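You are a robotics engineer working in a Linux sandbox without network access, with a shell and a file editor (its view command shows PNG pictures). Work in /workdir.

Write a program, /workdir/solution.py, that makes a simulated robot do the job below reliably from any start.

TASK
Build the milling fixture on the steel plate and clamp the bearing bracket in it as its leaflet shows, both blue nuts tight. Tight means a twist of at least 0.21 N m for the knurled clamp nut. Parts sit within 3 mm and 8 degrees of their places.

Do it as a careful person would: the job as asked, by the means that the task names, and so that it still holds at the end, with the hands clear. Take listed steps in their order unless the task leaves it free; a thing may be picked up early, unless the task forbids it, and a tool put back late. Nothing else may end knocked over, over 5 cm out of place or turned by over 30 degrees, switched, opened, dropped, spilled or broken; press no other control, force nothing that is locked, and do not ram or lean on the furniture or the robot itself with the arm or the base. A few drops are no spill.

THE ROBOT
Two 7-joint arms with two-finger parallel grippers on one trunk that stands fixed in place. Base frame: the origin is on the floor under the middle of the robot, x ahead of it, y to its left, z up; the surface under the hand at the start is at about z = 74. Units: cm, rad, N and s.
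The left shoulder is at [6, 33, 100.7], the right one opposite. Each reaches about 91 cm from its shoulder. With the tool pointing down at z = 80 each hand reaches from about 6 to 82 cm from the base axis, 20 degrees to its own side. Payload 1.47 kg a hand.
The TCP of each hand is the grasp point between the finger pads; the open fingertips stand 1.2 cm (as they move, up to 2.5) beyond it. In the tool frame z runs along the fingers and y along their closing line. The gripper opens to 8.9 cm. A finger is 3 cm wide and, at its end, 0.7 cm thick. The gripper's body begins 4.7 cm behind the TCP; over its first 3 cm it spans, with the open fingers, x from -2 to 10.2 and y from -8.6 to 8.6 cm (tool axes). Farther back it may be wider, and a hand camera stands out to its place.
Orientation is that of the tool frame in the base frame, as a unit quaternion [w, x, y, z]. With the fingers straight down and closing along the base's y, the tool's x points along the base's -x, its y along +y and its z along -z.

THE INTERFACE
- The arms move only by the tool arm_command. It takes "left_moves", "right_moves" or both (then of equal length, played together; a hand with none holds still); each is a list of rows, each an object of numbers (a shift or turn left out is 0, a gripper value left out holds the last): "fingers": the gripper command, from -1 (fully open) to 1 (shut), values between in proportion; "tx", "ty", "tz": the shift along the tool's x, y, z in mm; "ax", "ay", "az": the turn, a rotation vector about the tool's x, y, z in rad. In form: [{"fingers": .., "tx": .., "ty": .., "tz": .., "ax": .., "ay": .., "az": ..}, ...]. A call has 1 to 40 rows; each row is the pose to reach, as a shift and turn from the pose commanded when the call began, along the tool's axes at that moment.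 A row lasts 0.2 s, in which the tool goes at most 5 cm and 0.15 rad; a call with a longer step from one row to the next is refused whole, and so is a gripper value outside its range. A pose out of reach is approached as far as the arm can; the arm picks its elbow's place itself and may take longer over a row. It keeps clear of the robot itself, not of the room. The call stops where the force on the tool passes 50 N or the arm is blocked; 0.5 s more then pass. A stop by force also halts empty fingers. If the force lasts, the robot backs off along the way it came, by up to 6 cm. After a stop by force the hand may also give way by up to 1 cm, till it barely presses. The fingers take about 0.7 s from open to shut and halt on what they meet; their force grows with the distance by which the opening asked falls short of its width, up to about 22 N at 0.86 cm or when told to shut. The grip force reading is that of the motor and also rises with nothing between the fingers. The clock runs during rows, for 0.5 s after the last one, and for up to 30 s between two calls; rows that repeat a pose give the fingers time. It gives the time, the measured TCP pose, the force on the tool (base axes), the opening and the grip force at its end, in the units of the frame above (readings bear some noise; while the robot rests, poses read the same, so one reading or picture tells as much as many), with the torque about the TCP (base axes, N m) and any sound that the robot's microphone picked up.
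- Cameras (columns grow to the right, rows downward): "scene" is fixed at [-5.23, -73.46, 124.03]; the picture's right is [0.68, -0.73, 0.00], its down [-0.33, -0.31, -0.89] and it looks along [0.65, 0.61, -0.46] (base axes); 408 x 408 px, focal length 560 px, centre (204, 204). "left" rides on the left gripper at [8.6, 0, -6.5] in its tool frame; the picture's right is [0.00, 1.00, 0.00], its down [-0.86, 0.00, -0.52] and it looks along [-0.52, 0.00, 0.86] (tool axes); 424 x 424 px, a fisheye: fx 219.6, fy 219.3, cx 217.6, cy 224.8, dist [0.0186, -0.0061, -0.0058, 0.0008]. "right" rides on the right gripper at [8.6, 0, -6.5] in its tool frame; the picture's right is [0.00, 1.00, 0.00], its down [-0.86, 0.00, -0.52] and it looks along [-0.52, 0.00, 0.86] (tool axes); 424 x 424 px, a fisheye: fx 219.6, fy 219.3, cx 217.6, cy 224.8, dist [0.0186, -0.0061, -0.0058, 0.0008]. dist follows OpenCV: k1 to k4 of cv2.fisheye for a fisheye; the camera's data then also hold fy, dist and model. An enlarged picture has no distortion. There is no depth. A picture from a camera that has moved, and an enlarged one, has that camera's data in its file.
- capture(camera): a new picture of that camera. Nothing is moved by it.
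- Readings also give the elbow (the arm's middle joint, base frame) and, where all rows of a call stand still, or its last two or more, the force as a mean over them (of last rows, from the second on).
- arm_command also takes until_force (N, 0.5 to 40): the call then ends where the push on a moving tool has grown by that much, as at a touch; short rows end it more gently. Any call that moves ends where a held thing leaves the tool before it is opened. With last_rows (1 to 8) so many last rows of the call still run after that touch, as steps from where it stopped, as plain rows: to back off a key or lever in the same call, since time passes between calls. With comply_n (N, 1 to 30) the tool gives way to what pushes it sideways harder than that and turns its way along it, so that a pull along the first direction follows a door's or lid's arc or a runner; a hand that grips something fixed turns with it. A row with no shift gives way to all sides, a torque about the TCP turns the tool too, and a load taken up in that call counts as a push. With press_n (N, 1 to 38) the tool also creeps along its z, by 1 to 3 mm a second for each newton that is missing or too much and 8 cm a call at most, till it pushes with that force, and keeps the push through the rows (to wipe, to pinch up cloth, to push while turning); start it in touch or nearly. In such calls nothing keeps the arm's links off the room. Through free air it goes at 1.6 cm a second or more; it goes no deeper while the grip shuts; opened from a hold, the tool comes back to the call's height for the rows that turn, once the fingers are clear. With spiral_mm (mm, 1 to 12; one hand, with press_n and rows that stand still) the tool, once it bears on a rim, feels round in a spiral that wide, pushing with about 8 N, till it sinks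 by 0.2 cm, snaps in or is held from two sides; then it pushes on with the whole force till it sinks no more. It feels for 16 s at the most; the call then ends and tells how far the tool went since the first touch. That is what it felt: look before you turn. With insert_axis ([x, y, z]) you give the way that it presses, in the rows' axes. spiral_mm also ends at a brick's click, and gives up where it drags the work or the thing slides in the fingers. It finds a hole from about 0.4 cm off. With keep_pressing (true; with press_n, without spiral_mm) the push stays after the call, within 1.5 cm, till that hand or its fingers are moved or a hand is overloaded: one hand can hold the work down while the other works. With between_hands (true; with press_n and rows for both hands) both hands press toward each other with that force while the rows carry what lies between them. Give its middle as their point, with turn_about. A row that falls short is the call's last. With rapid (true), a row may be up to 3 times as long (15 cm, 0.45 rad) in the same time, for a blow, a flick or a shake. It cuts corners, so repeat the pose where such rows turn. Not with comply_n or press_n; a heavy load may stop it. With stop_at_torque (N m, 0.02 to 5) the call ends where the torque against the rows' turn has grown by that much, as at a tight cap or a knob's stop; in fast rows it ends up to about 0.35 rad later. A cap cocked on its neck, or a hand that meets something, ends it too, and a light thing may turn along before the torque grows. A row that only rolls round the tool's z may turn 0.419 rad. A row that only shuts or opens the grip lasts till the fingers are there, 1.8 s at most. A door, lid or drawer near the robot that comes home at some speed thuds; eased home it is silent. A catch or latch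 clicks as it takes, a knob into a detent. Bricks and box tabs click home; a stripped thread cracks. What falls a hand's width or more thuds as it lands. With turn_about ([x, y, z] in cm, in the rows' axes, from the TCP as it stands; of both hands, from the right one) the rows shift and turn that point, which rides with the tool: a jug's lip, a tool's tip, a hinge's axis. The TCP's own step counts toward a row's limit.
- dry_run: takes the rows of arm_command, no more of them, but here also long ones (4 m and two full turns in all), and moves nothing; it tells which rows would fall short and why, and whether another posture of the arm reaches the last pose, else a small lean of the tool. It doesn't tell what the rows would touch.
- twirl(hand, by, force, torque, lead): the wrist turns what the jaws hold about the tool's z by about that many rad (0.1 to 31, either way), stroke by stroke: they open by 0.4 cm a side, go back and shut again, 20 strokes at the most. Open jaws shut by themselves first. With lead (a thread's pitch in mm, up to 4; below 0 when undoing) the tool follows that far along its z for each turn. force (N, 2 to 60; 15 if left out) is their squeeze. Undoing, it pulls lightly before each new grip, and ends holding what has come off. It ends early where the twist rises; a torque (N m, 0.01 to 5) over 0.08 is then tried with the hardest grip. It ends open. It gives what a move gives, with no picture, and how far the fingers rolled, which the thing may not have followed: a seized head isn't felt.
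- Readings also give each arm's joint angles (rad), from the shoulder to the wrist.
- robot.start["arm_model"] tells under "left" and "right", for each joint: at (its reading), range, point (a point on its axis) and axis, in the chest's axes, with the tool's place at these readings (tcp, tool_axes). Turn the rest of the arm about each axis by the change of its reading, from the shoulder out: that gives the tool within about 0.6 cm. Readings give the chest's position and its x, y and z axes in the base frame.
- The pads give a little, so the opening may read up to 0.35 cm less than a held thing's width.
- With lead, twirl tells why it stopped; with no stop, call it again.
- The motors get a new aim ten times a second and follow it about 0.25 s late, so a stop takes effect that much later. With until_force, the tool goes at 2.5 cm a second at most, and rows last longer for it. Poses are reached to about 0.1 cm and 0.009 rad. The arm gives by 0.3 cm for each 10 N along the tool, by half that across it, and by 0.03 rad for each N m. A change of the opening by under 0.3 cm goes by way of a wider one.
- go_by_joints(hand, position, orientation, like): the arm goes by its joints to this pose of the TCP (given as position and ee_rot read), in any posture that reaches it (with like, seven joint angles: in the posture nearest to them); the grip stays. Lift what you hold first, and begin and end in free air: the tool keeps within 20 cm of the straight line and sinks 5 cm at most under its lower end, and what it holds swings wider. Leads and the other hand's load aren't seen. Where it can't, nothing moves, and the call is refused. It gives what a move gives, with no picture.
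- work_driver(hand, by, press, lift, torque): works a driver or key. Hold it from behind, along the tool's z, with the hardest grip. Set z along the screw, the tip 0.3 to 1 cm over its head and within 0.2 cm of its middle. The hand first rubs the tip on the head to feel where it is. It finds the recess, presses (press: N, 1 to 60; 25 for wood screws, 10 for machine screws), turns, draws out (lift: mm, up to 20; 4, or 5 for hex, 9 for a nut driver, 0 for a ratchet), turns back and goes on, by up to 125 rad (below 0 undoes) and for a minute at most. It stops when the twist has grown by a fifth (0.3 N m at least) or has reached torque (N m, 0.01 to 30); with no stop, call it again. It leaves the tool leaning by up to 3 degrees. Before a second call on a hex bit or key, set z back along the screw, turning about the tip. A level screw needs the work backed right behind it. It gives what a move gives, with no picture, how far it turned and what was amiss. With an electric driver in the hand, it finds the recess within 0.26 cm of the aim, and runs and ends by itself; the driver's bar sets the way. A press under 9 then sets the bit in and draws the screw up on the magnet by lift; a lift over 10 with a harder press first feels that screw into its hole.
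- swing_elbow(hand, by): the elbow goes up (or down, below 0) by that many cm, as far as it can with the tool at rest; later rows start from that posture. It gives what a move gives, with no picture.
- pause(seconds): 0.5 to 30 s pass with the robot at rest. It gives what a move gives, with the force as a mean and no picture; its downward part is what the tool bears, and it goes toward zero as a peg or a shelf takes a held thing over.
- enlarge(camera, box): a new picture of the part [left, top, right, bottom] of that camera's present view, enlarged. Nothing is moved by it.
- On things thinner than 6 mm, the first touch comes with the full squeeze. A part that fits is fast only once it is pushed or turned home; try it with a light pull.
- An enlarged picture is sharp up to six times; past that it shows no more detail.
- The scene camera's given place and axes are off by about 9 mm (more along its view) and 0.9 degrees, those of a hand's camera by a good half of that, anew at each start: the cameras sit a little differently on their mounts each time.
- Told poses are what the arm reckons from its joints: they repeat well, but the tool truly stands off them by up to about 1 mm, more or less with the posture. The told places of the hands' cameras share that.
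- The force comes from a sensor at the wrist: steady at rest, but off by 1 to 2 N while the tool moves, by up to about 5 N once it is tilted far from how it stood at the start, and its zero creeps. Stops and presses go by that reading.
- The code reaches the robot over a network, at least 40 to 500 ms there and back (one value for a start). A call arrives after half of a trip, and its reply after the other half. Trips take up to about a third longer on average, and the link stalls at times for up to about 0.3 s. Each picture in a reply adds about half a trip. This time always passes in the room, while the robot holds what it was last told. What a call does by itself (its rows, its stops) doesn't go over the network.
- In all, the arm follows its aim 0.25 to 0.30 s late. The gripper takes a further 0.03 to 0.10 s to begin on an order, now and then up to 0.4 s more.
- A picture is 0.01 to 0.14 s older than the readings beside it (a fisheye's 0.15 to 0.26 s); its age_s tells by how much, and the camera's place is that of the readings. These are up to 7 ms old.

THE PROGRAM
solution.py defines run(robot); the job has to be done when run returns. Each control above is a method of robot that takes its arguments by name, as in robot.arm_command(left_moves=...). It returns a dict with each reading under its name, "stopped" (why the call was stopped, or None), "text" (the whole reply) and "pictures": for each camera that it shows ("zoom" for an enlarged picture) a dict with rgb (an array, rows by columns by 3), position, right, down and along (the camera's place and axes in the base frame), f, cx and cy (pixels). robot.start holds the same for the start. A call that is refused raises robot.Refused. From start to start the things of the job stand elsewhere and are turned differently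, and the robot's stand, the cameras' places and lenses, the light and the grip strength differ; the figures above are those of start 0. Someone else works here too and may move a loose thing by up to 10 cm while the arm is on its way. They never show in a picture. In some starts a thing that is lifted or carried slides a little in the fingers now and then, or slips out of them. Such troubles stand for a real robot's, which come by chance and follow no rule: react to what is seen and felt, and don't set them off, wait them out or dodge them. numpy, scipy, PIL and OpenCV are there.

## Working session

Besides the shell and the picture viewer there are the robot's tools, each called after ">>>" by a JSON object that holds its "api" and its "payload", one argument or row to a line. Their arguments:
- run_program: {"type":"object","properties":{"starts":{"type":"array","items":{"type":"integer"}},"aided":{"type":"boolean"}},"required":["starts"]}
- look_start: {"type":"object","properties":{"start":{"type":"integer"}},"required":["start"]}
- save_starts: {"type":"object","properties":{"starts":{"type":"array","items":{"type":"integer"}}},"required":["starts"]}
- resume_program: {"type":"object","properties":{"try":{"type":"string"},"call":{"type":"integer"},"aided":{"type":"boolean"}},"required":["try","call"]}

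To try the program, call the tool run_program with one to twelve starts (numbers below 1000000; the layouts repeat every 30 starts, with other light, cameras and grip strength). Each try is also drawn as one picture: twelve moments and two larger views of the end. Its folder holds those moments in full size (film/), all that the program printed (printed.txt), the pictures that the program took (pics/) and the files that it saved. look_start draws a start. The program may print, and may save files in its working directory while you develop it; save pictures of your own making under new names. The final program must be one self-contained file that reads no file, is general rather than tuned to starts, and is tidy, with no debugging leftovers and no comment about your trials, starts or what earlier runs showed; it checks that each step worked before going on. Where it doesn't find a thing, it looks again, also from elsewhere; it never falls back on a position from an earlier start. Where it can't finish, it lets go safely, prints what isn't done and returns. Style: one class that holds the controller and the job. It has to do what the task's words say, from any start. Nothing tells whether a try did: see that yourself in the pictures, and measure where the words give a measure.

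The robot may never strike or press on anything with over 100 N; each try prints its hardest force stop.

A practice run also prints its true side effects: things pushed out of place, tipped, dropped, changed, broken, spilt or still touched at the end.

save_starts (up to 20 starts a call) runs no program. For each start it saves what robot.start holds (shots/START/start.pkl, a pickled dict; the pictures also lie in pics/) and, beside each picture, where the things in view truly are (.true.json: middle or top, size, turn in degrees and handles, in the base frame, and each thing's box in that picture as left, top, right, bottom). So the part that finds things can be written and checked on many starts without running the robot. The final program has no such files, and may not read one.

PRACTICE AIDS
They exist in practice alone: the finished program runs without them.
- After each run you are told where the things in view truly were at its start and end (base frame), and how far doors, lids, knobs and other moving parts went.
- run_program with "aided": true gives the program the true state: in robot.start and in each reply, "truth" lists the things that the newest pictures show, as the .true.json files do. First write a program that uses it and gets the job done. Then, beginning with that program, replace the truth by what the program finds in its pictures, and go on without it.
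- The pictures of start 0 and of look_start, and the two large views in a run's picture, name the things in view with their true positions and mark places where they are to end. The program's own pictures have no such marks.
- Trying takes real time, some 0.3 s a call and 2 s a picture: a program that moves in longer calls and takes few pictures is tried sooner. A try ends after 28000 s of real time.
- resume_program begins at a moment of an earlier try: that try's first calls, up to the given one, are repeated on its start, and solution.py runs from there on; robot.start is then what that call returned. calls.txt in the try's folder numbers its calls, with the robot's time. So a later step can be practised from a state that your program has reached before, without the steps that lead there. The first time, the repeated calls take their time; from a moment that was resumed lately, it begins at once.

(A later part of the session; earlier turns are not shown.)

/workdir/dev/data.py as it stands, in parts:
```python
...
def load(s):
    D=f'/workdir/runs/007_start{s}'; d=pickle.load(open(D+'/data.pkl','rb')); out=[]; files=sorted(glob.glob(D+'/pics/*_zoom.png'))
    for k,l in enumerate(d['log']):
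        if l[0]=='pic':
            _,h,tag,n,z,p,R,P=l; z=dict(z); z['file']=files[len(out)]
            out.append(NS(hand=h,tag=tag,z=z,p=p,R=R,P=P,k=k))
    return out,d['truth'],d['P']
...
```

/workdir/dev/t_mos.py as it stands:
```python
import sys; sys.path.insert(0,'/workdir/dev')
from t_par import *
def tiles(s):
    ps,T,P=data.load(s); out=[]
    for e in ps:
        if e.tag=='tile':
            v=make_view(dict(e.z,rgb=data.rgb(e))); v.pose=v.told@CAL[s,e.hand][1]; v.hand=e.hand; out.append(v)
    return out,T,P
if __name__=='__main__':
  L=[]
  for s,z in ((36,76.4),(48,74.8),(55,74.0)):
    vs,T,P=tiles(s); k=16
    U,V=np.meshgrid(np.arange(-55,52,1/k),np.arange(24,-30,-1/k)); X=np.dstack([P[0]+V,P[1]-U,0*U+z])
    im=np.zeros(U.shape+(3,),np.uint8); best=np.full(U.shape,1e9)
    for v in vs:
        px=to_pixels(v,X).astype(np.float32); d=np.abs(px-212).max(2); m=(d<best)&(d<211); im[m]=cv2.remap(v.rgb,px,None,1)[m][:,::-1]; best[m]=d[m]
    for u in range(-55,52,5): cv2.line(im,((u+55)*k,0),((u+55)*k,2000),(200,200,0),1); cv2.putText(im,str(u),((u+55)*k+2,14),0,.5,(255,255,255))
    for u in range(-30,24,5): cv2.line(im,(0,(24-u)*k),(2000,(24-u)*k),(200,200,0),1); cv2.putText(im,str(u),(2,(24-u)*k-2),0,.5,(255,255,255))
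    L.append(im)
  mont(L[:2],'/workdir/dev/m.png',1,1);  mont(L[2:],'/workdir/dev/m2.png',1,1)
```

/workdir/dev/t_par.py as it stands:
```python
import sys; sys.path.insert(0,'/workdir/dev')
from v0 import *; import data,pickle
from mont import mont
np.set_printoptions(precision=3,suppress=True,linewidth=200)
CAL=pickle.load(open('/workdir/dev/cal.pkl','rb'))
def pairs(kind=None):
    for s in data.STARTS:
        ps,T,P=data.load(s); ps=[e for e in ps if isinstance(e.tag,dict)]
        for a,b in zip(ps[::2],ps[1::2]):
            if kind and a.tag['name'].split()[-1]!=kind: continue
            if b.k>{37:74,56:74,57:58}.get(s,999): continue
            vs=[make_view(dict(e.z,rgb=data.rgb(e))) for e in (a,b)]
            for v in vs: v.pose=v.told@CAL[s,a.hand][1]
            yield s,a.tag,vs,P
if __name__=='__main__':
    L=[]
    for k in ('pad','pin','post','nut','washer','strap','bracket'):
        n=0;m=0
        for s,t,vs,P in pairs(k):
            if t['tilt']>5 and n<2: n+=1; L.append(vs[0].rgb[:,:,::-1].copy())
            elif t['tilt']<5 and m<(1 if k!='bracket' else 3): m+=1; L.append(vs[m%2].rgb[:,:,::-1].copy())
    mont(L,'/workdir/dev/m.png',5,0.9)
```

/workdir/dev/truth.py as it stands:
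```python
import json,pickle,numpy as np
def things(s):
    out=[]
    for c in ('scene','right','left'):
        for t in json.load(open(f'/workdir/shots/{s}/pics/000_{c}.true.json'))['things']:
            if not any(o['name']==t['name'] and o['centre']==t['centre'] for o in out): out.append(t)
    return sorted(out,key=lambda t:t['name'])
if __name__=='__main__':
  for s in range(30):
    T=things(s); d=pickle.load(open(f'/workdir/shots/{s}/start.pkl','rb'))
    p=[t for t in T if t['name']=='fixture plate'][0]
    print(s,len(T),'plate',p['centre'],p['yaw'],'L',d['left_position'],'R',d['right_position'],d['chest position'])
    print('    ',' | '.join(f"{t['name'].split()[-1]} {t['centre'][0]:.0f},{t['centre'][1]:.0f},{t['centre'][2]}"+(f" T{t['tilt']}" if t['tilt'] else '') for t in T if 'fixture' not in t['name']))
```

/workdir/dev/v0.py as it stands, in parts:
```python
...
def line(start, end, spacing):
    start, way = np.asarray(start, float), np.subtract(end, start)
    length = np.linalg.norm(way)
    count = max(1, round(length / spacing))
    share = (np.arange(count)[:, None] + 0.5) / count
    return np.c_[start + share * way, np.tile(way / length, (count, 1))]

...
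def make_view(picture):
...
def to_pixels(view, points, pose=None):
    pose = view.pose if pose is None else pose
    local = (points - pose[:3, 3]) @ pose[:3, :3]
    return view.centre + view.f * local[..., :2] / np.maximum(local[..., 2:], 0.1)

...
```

View /workdir/dev/m.png

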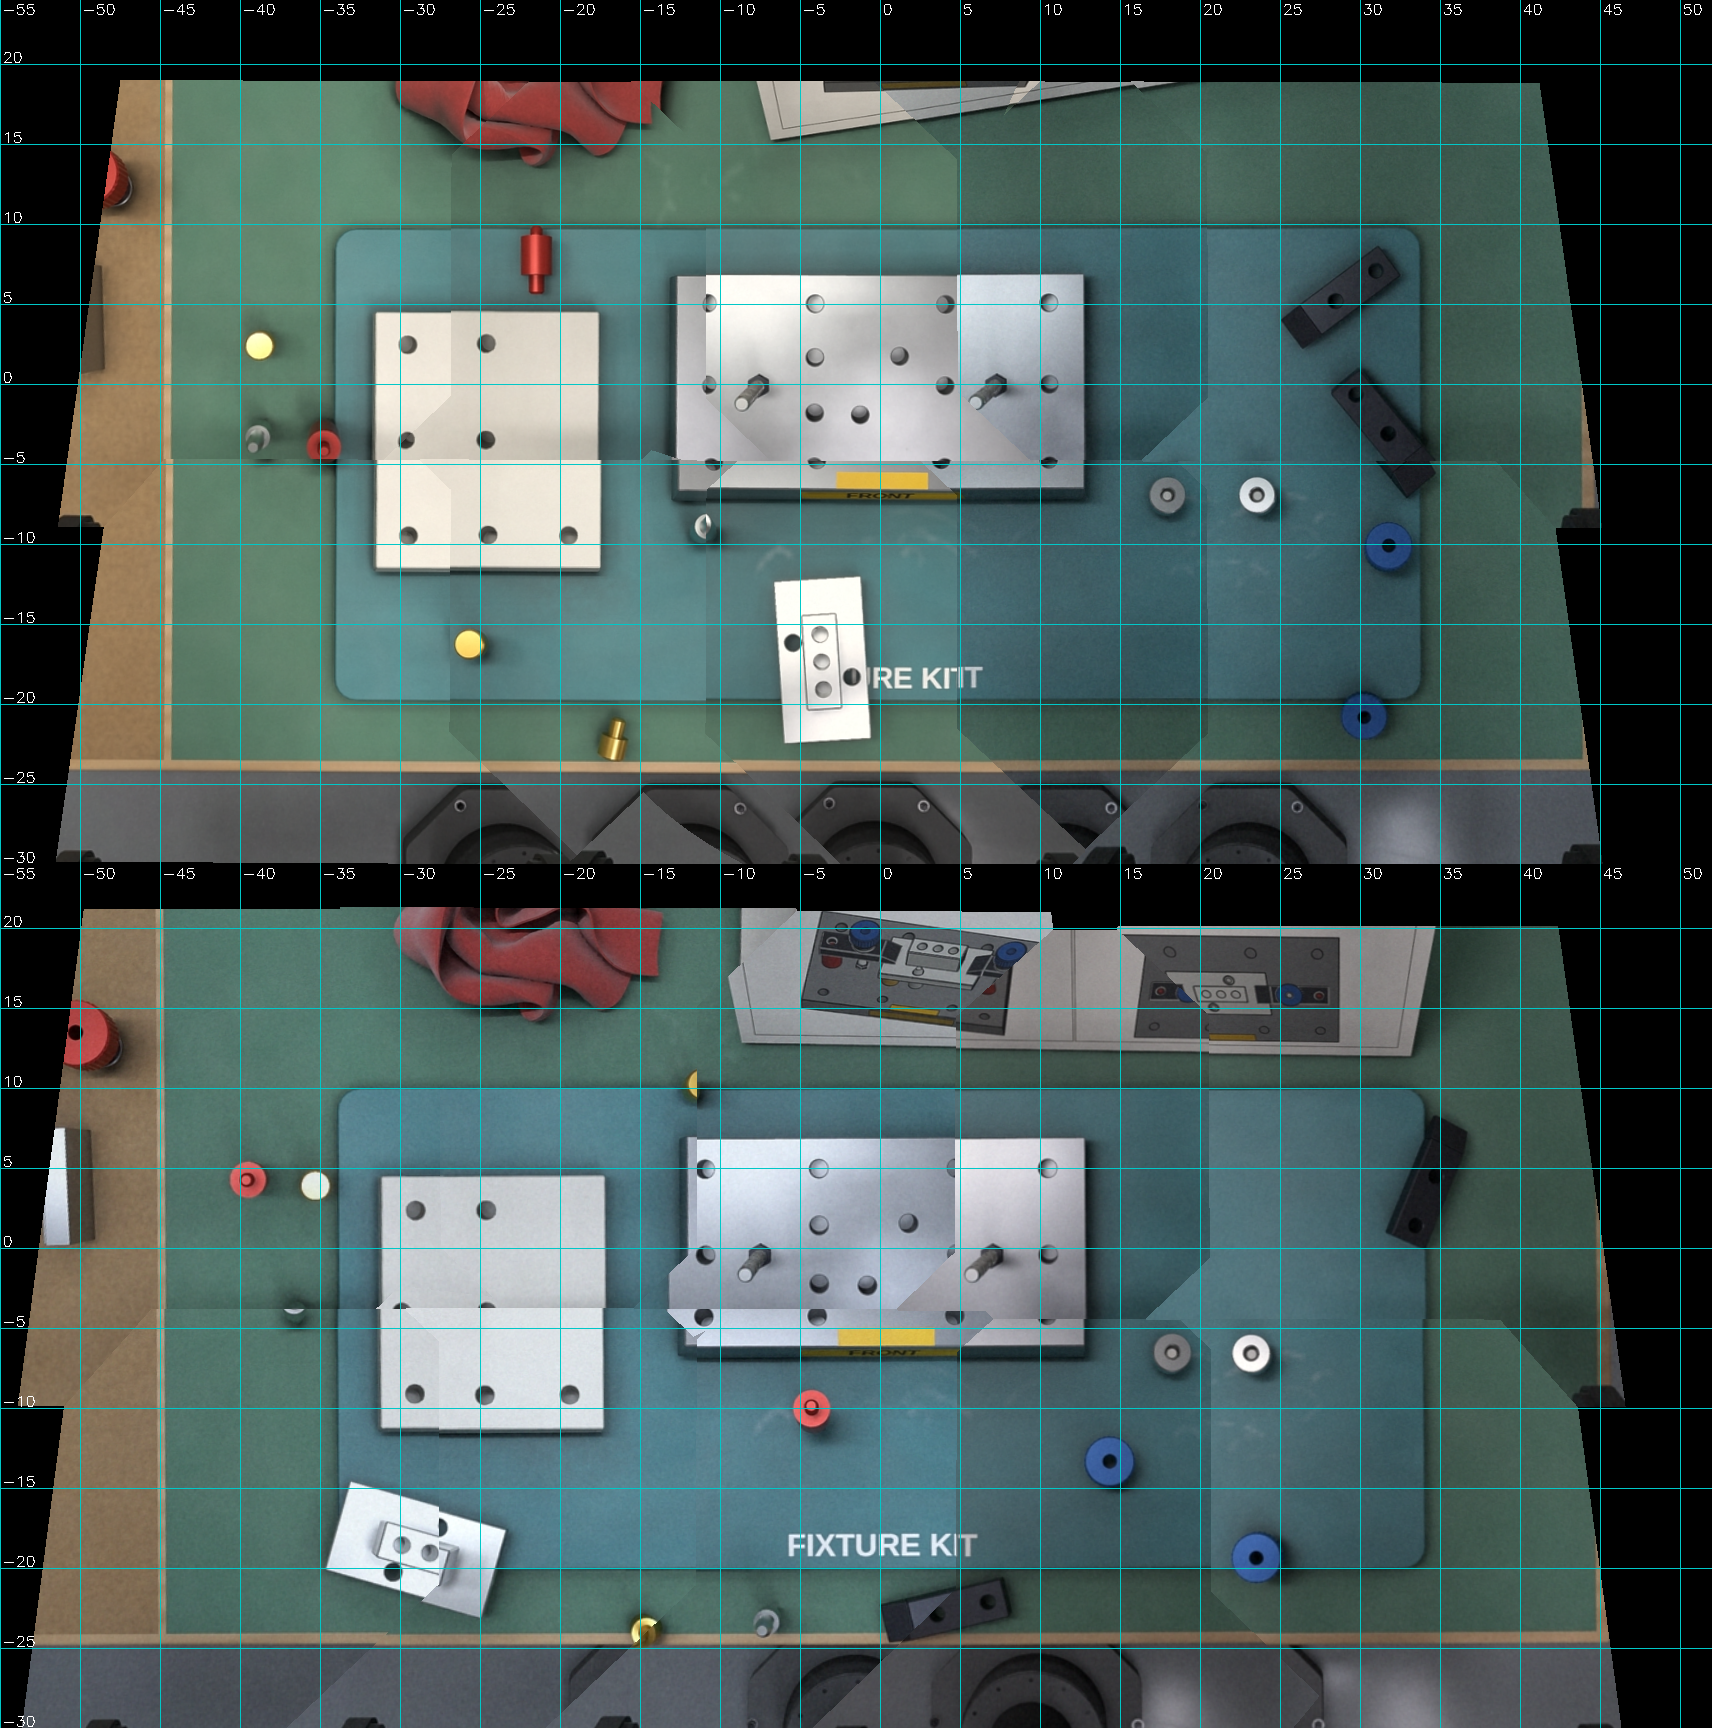

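```bash
cd /workdir
cat > dev/t_col.py <<'EOF'
import sys; sys.path.insert(0,'/workdir/dev')
from t_mos import *
im=np.full((1100,1300,3),255,np.uint8)
col=dict(pad=(0,200,255),pin=(255,0,255),post=(0,0,255),nut=(255,0,0),strap=(0,0,0),bracket=(160,160,160),washer=(200,200,0),teal=(120,120,0),green=(0,160,0))
def put(k,c):
    for x in c.reshape(-1,3):
        a,b=np.log((x[0]+4)/(x[1]+4)),np.log((x[2]+4)/(x[1]+4)); cv2.circle(im,(int(550+a*500),int(400-b*450)),1,col[k],-1)
for s in data.STARTS:
    vs,T,P=tiles(s); ps=data.load(s)[0]; W={}
    for h in('right','left'):
        w=[]
        for e in ps:
            if e.tag=='plate' and e.hand==h:
                v=make_view(dict(e.z,rgb=data.rgb(e))); v.pose=v.told@CAL[s,h][1]
                X=P+[[a,b,.4] for a in(-3,3) for b in np.arange(-11,12,2)]; w.append(cv2.remap(v.rgb,to_pixels(v,X).astype(np.float32)[None],None,1)[0])
        w=np.vstack(w).astype(float); W[h]=np.median(w/w[:,1:2],0)
    print(s,W['right'],W['left'],end=' ')
    br=[]
    for v in vs:
        sm=cv2.GaussianBlur(v.rgb.astype(np.float32),(0,0),1.2)/W[v.hand].astype(np.float32); br.append(np.median(sm[...,1]))
        def at(k,X):
            px=to_pixels(v,np.array(X,float)); px=px[(px>5).all(1)&(px<400).all(1)]
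            if len(px): put(k,cv2.remap(sm,px.astype(np.float32)[None],None,1))
        for t in T:
            k=t['name'].split()[-1]
            if k in col and t['tilt']<3:
                r={'pad':.4,'pin':.6,'post':.7,'nut':.9,'strap':.8,'bracket':2.5,'washer':.75}[k]; z=t['foot_top_z'][1]-{'pin':1.9,'post':.8,'bracket':2.5}.get(k,0)
                at(k,[[t['centre'][0]+r*np.cos(a),t['centre'][1]+r*np.sin(a),z] for a in range(6)] if k not in('bracket','strap') else [[*t['centre'][:2],z]]+np.array([[np.cos(np.radians(t['yaw'])),np.sin(np.radians(t['yaw'])),0]])*([[-4],[4]] if k=='bracket' else [[-1.5],[1.5]]))
        at('teal',[P+[a,b,-1.6] for a in(8.5,-15,-8) for b in range(-30,16,5)]); at('green',[P+[a,b,-2.4] for a in range(-20,10,4) for b in (-41,42)])
    print(np.round([min(br),max(br)]))
for a in np.arange(-1,1.5,.2): cv2.line(im,(int(550+a*500),0),(int(550+a*500),1100),(220,220,220)); cv2.putText(im,'%.1f'%a,(int(550+a*500),12),0,.45,(0,0,0))
for b in np.arange(-1.4,.9,.2): cv2.line(im,(0,int(400-b*450)),(1300,int(400-b*450)),(220,220,220)); cv2.putText(im,'%.1f'%b,(0,int(400-b*450)),0,.45,(0,0,0))
cv2.imwrite('/workdir/dev/m.png',im)
EOF
python3 dev/t_col.py; python3 - <<'EOF'
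import sys; sys.path.insert(0,'/workdir/dev')
from truth import *
for s in range(30):
    T=things(s); w=[t['centre'] for t in T if t['name']=='thick washer']; P=np.array([w[0][0]+7,max(a[1] for a in w)+18])
    f=lambda t:(t['name'].split()[-1],round(P[1]-t['centre'][1],1),round(t['centre'][0]-P[0],1),t['tilt'] if 'leaf' not in t['name'] else t['yaw'])
    print(s,P,*['%s(%.0f,%.0f,%.0f)'%f(t) for t in T if t['centre'][0]-P[0]>8.5 and abs(t['centre'][1]-P[1])<45])
EOF
```

```text
30 [0.976 1.    1.013] [0.904 1.    1.079] [ 81. 107.]
36 [0.957 1.    1.047] [1.005 1.    0.994] [ 89. 130.]
37 [0.976 1.    1.039] [1.    1.    1.045] [ 94. 120.]
38 [0.987 1.    1.004] [0.979 1.    1.03 ] [ 94. 159.]
40 [1.076 1.    0.949] [0.99  1.    1.015] [ 67. 108.]
43 [1.081 1.    0.986] [1.    1.    1.016] [ 77. 116.]
48 [1.005 1.    1.048] [0.954 1.    1.083] [ 86. 122.]
51 [0.984 1.    1.029] [1.034 1.    1.005] [ 76. 115.]
53 [0.998 1.    1.053] [1.027 1.    1.038] [ 80. 124.]
55 [0.985 1.    1.044] [1.04  1.    1.017] [ 83. 100.]
56 [0.978 1.    1.048] [0.952 1.    1.057] [ 73. 113.]
57 [0.979 1.    1.036] [0.974 1.    1.043] [ 82. 116.]
0 [62. -8.] post(-35,10,0) pin(-20,14,90)
1 [67. -8.] pad(-18,12,0)
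2 [62. -3.] pin(-17,9,0) pad(-31,9,0)
3 [62.  7.] pin(-24,11,0) pad(-29,9,0)
4 [67. -8.] pad(-18,11,0)
5 [67.  2.]
6 [72.  7.]
7 [67. -8.] pad(-12,12,0)
8 [67.  2.] pad(-26,12,0)
9 [ 67. -13.]
10 [ 72. -13.] pad(-1,10,0)
11 [67. -8.] pin(-16,10,0)
12 [62. -3.]
13 [67. -3.] pin(-24,13,90)
14 [62. -3.] pin(-11,9,0)
15 [62.  2.] pin(-17,13,90)
16 [62. -8.]
17 [62. -3.] pad(-11,12,0) pad(-16,9,0)
18 [62.  2.] pad(-12,10,0)
19 [62. -8.] post(-8,11,0) leaflet(13,26,-85)
20 [62. -3.] post(-8,13,0) pin(-24,12,0)
21 [77.  7.]
22 [62. -3.] pad(-22,12,0)
23 [62.  2.] pin(-10,12,0) pad(-30,9,180)
24 [72.  2.] strap(20,9,0) pin(-10,11,0)
25 [62. -8.] post(-7,10,0) pad(-2,10,0)
26 [62.  2.] post(-22,12,0) pin(-14,12,0) pad(-28,12,0) pad(-24,9,0)
27 [67.  7.] nut(5,12,90)
28 [67. -8.] pin(-27,14,90)
29 [ 62. -13.] post(-24,13,90)
```

View /workdir/dev/m.png

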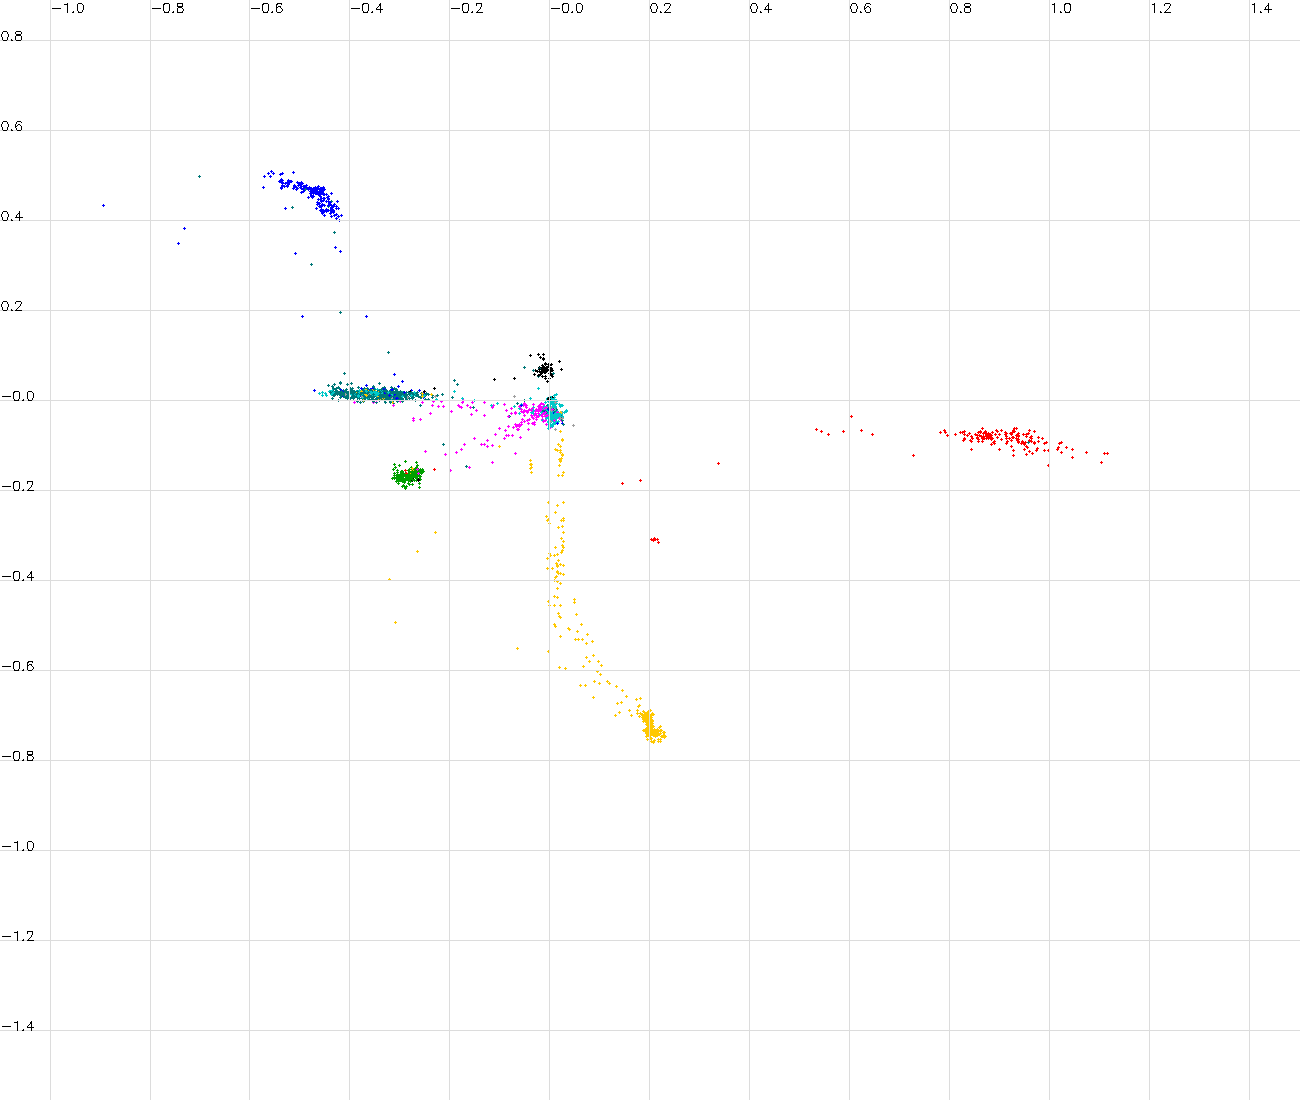

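```bash
cd /workdir && python3 - <<'EOF'
import pickle,numpy as np
np.set_printoptions(precision=3,suppress=True,linewidth=200)
d=pickle.load(open('shots/0/start.pkl','rb'))
for h in ('right','left'):
    m=d['arm_model'][h]
    for k in m: print(h,k,np.array(m[k]).round(2).tolist())
print({k:(v if k!='rgb' else v.shape) for k,v in d['pictures']['right'].items()})
print([k for k in d])
EOF
ls runs; ls runs/00[3-6]*/pics | head -80
```

```text
right at [1.33, -0.68, -0.79, 2.23, -0.47, 1.44, -2.41]
right range [[-3.05, 3.05], [-2.02, 2.06], [-3.05, 3.05], [-0.05, 3.16], [-3.05, 3.05], [-1.66, 3.11], [-3.05, 3.05]]
right point [[6.0, -33.0, 0.0], [6.0, -33.0, 0.0], [1.66, -50.99, 22.71], [5.97, -49.1, 25.04], [34.26, -28.45, 27.51], [34.26, -28.45, 27.51], [39.94, -23.37, 17.83]]
right axis [[0.0, 0.0, 1.0], [-0.97, 0.23, 0.0], [-0.15, -0.61, 0.78], [-0.55, 0.7, 0.45], [0.74, 0.66, -0.13], [-0.67, 0.74, -0.0], [0.0, 0.0, -1.0]]
003_start8
004_start8
005_start8
006_start11
006_start17
006_start5
006_start8
007_start30
007_start36
007_start37
007_start38
007_start40
007_start43
007_start48
007_start51
007_start53
007_start55
007_start56
007_start57
runs/003_start8/pics:
000_left.json
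000_left.png
000_right.json
000_right.png
000_scene.json
000_scene.png
001_zoom.json
001_zoom.png
002_zoom.json
002_zoom.png

runs/004_start8/pics:
000_left.json
000_left.png
000_right.json
000_right.png
000_scene.json
000_scene.png
001_zoom.json
001_zoom.png
002_zoom.json
002_zoom.png
003_zoom.json
003_zoom.png
004_right.json
004_right.png
006_right.json
006_right.png
007_zoom.json
007_zoom.png
008_zoom.json
008_zoom.png
009_zoom.json
009_zoom.png
010_zoom.json
010_zoom.png
011_zoom.json
011_zoom.png
012_zoom.json
012_zoom.png
013_zoom.json
013_zoom.png
014_zoom.json
014_zoom.png
015_zoom.json
015_zoom.png

runs/005_start8/pics:
000_left.json
000_left.png
000_right.json
000_right.png
000_scene.json
000_scene.png
002_right.json
002_right.png
003_zoom.json
003_zoom.png
004_zoom.json
004_zoom.png
005_zoom.json
005_zoom.png
006_zoom.json
006_zoom.png
007_zoom.json
007_zoom.png
008_zoom.json
008_zoom.png
009_zoom.json
009_zoom.png
010_zoom.json
010_zoom.png
011_zoom.json
011_zoom.png
012_zoom.json
012_zoom.png
013_zoom.json
013_zoom.png
014_zoom.jsonTraceback (most recent call last):
  File "<stdin>", line 6, in <module>
numpy._core._exceptions._UFuncOutputCastingError: Cannot cast ufunc 'multiply' output from dtype('float64') to dtype('bool') with casting rule 'same_kind'
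```

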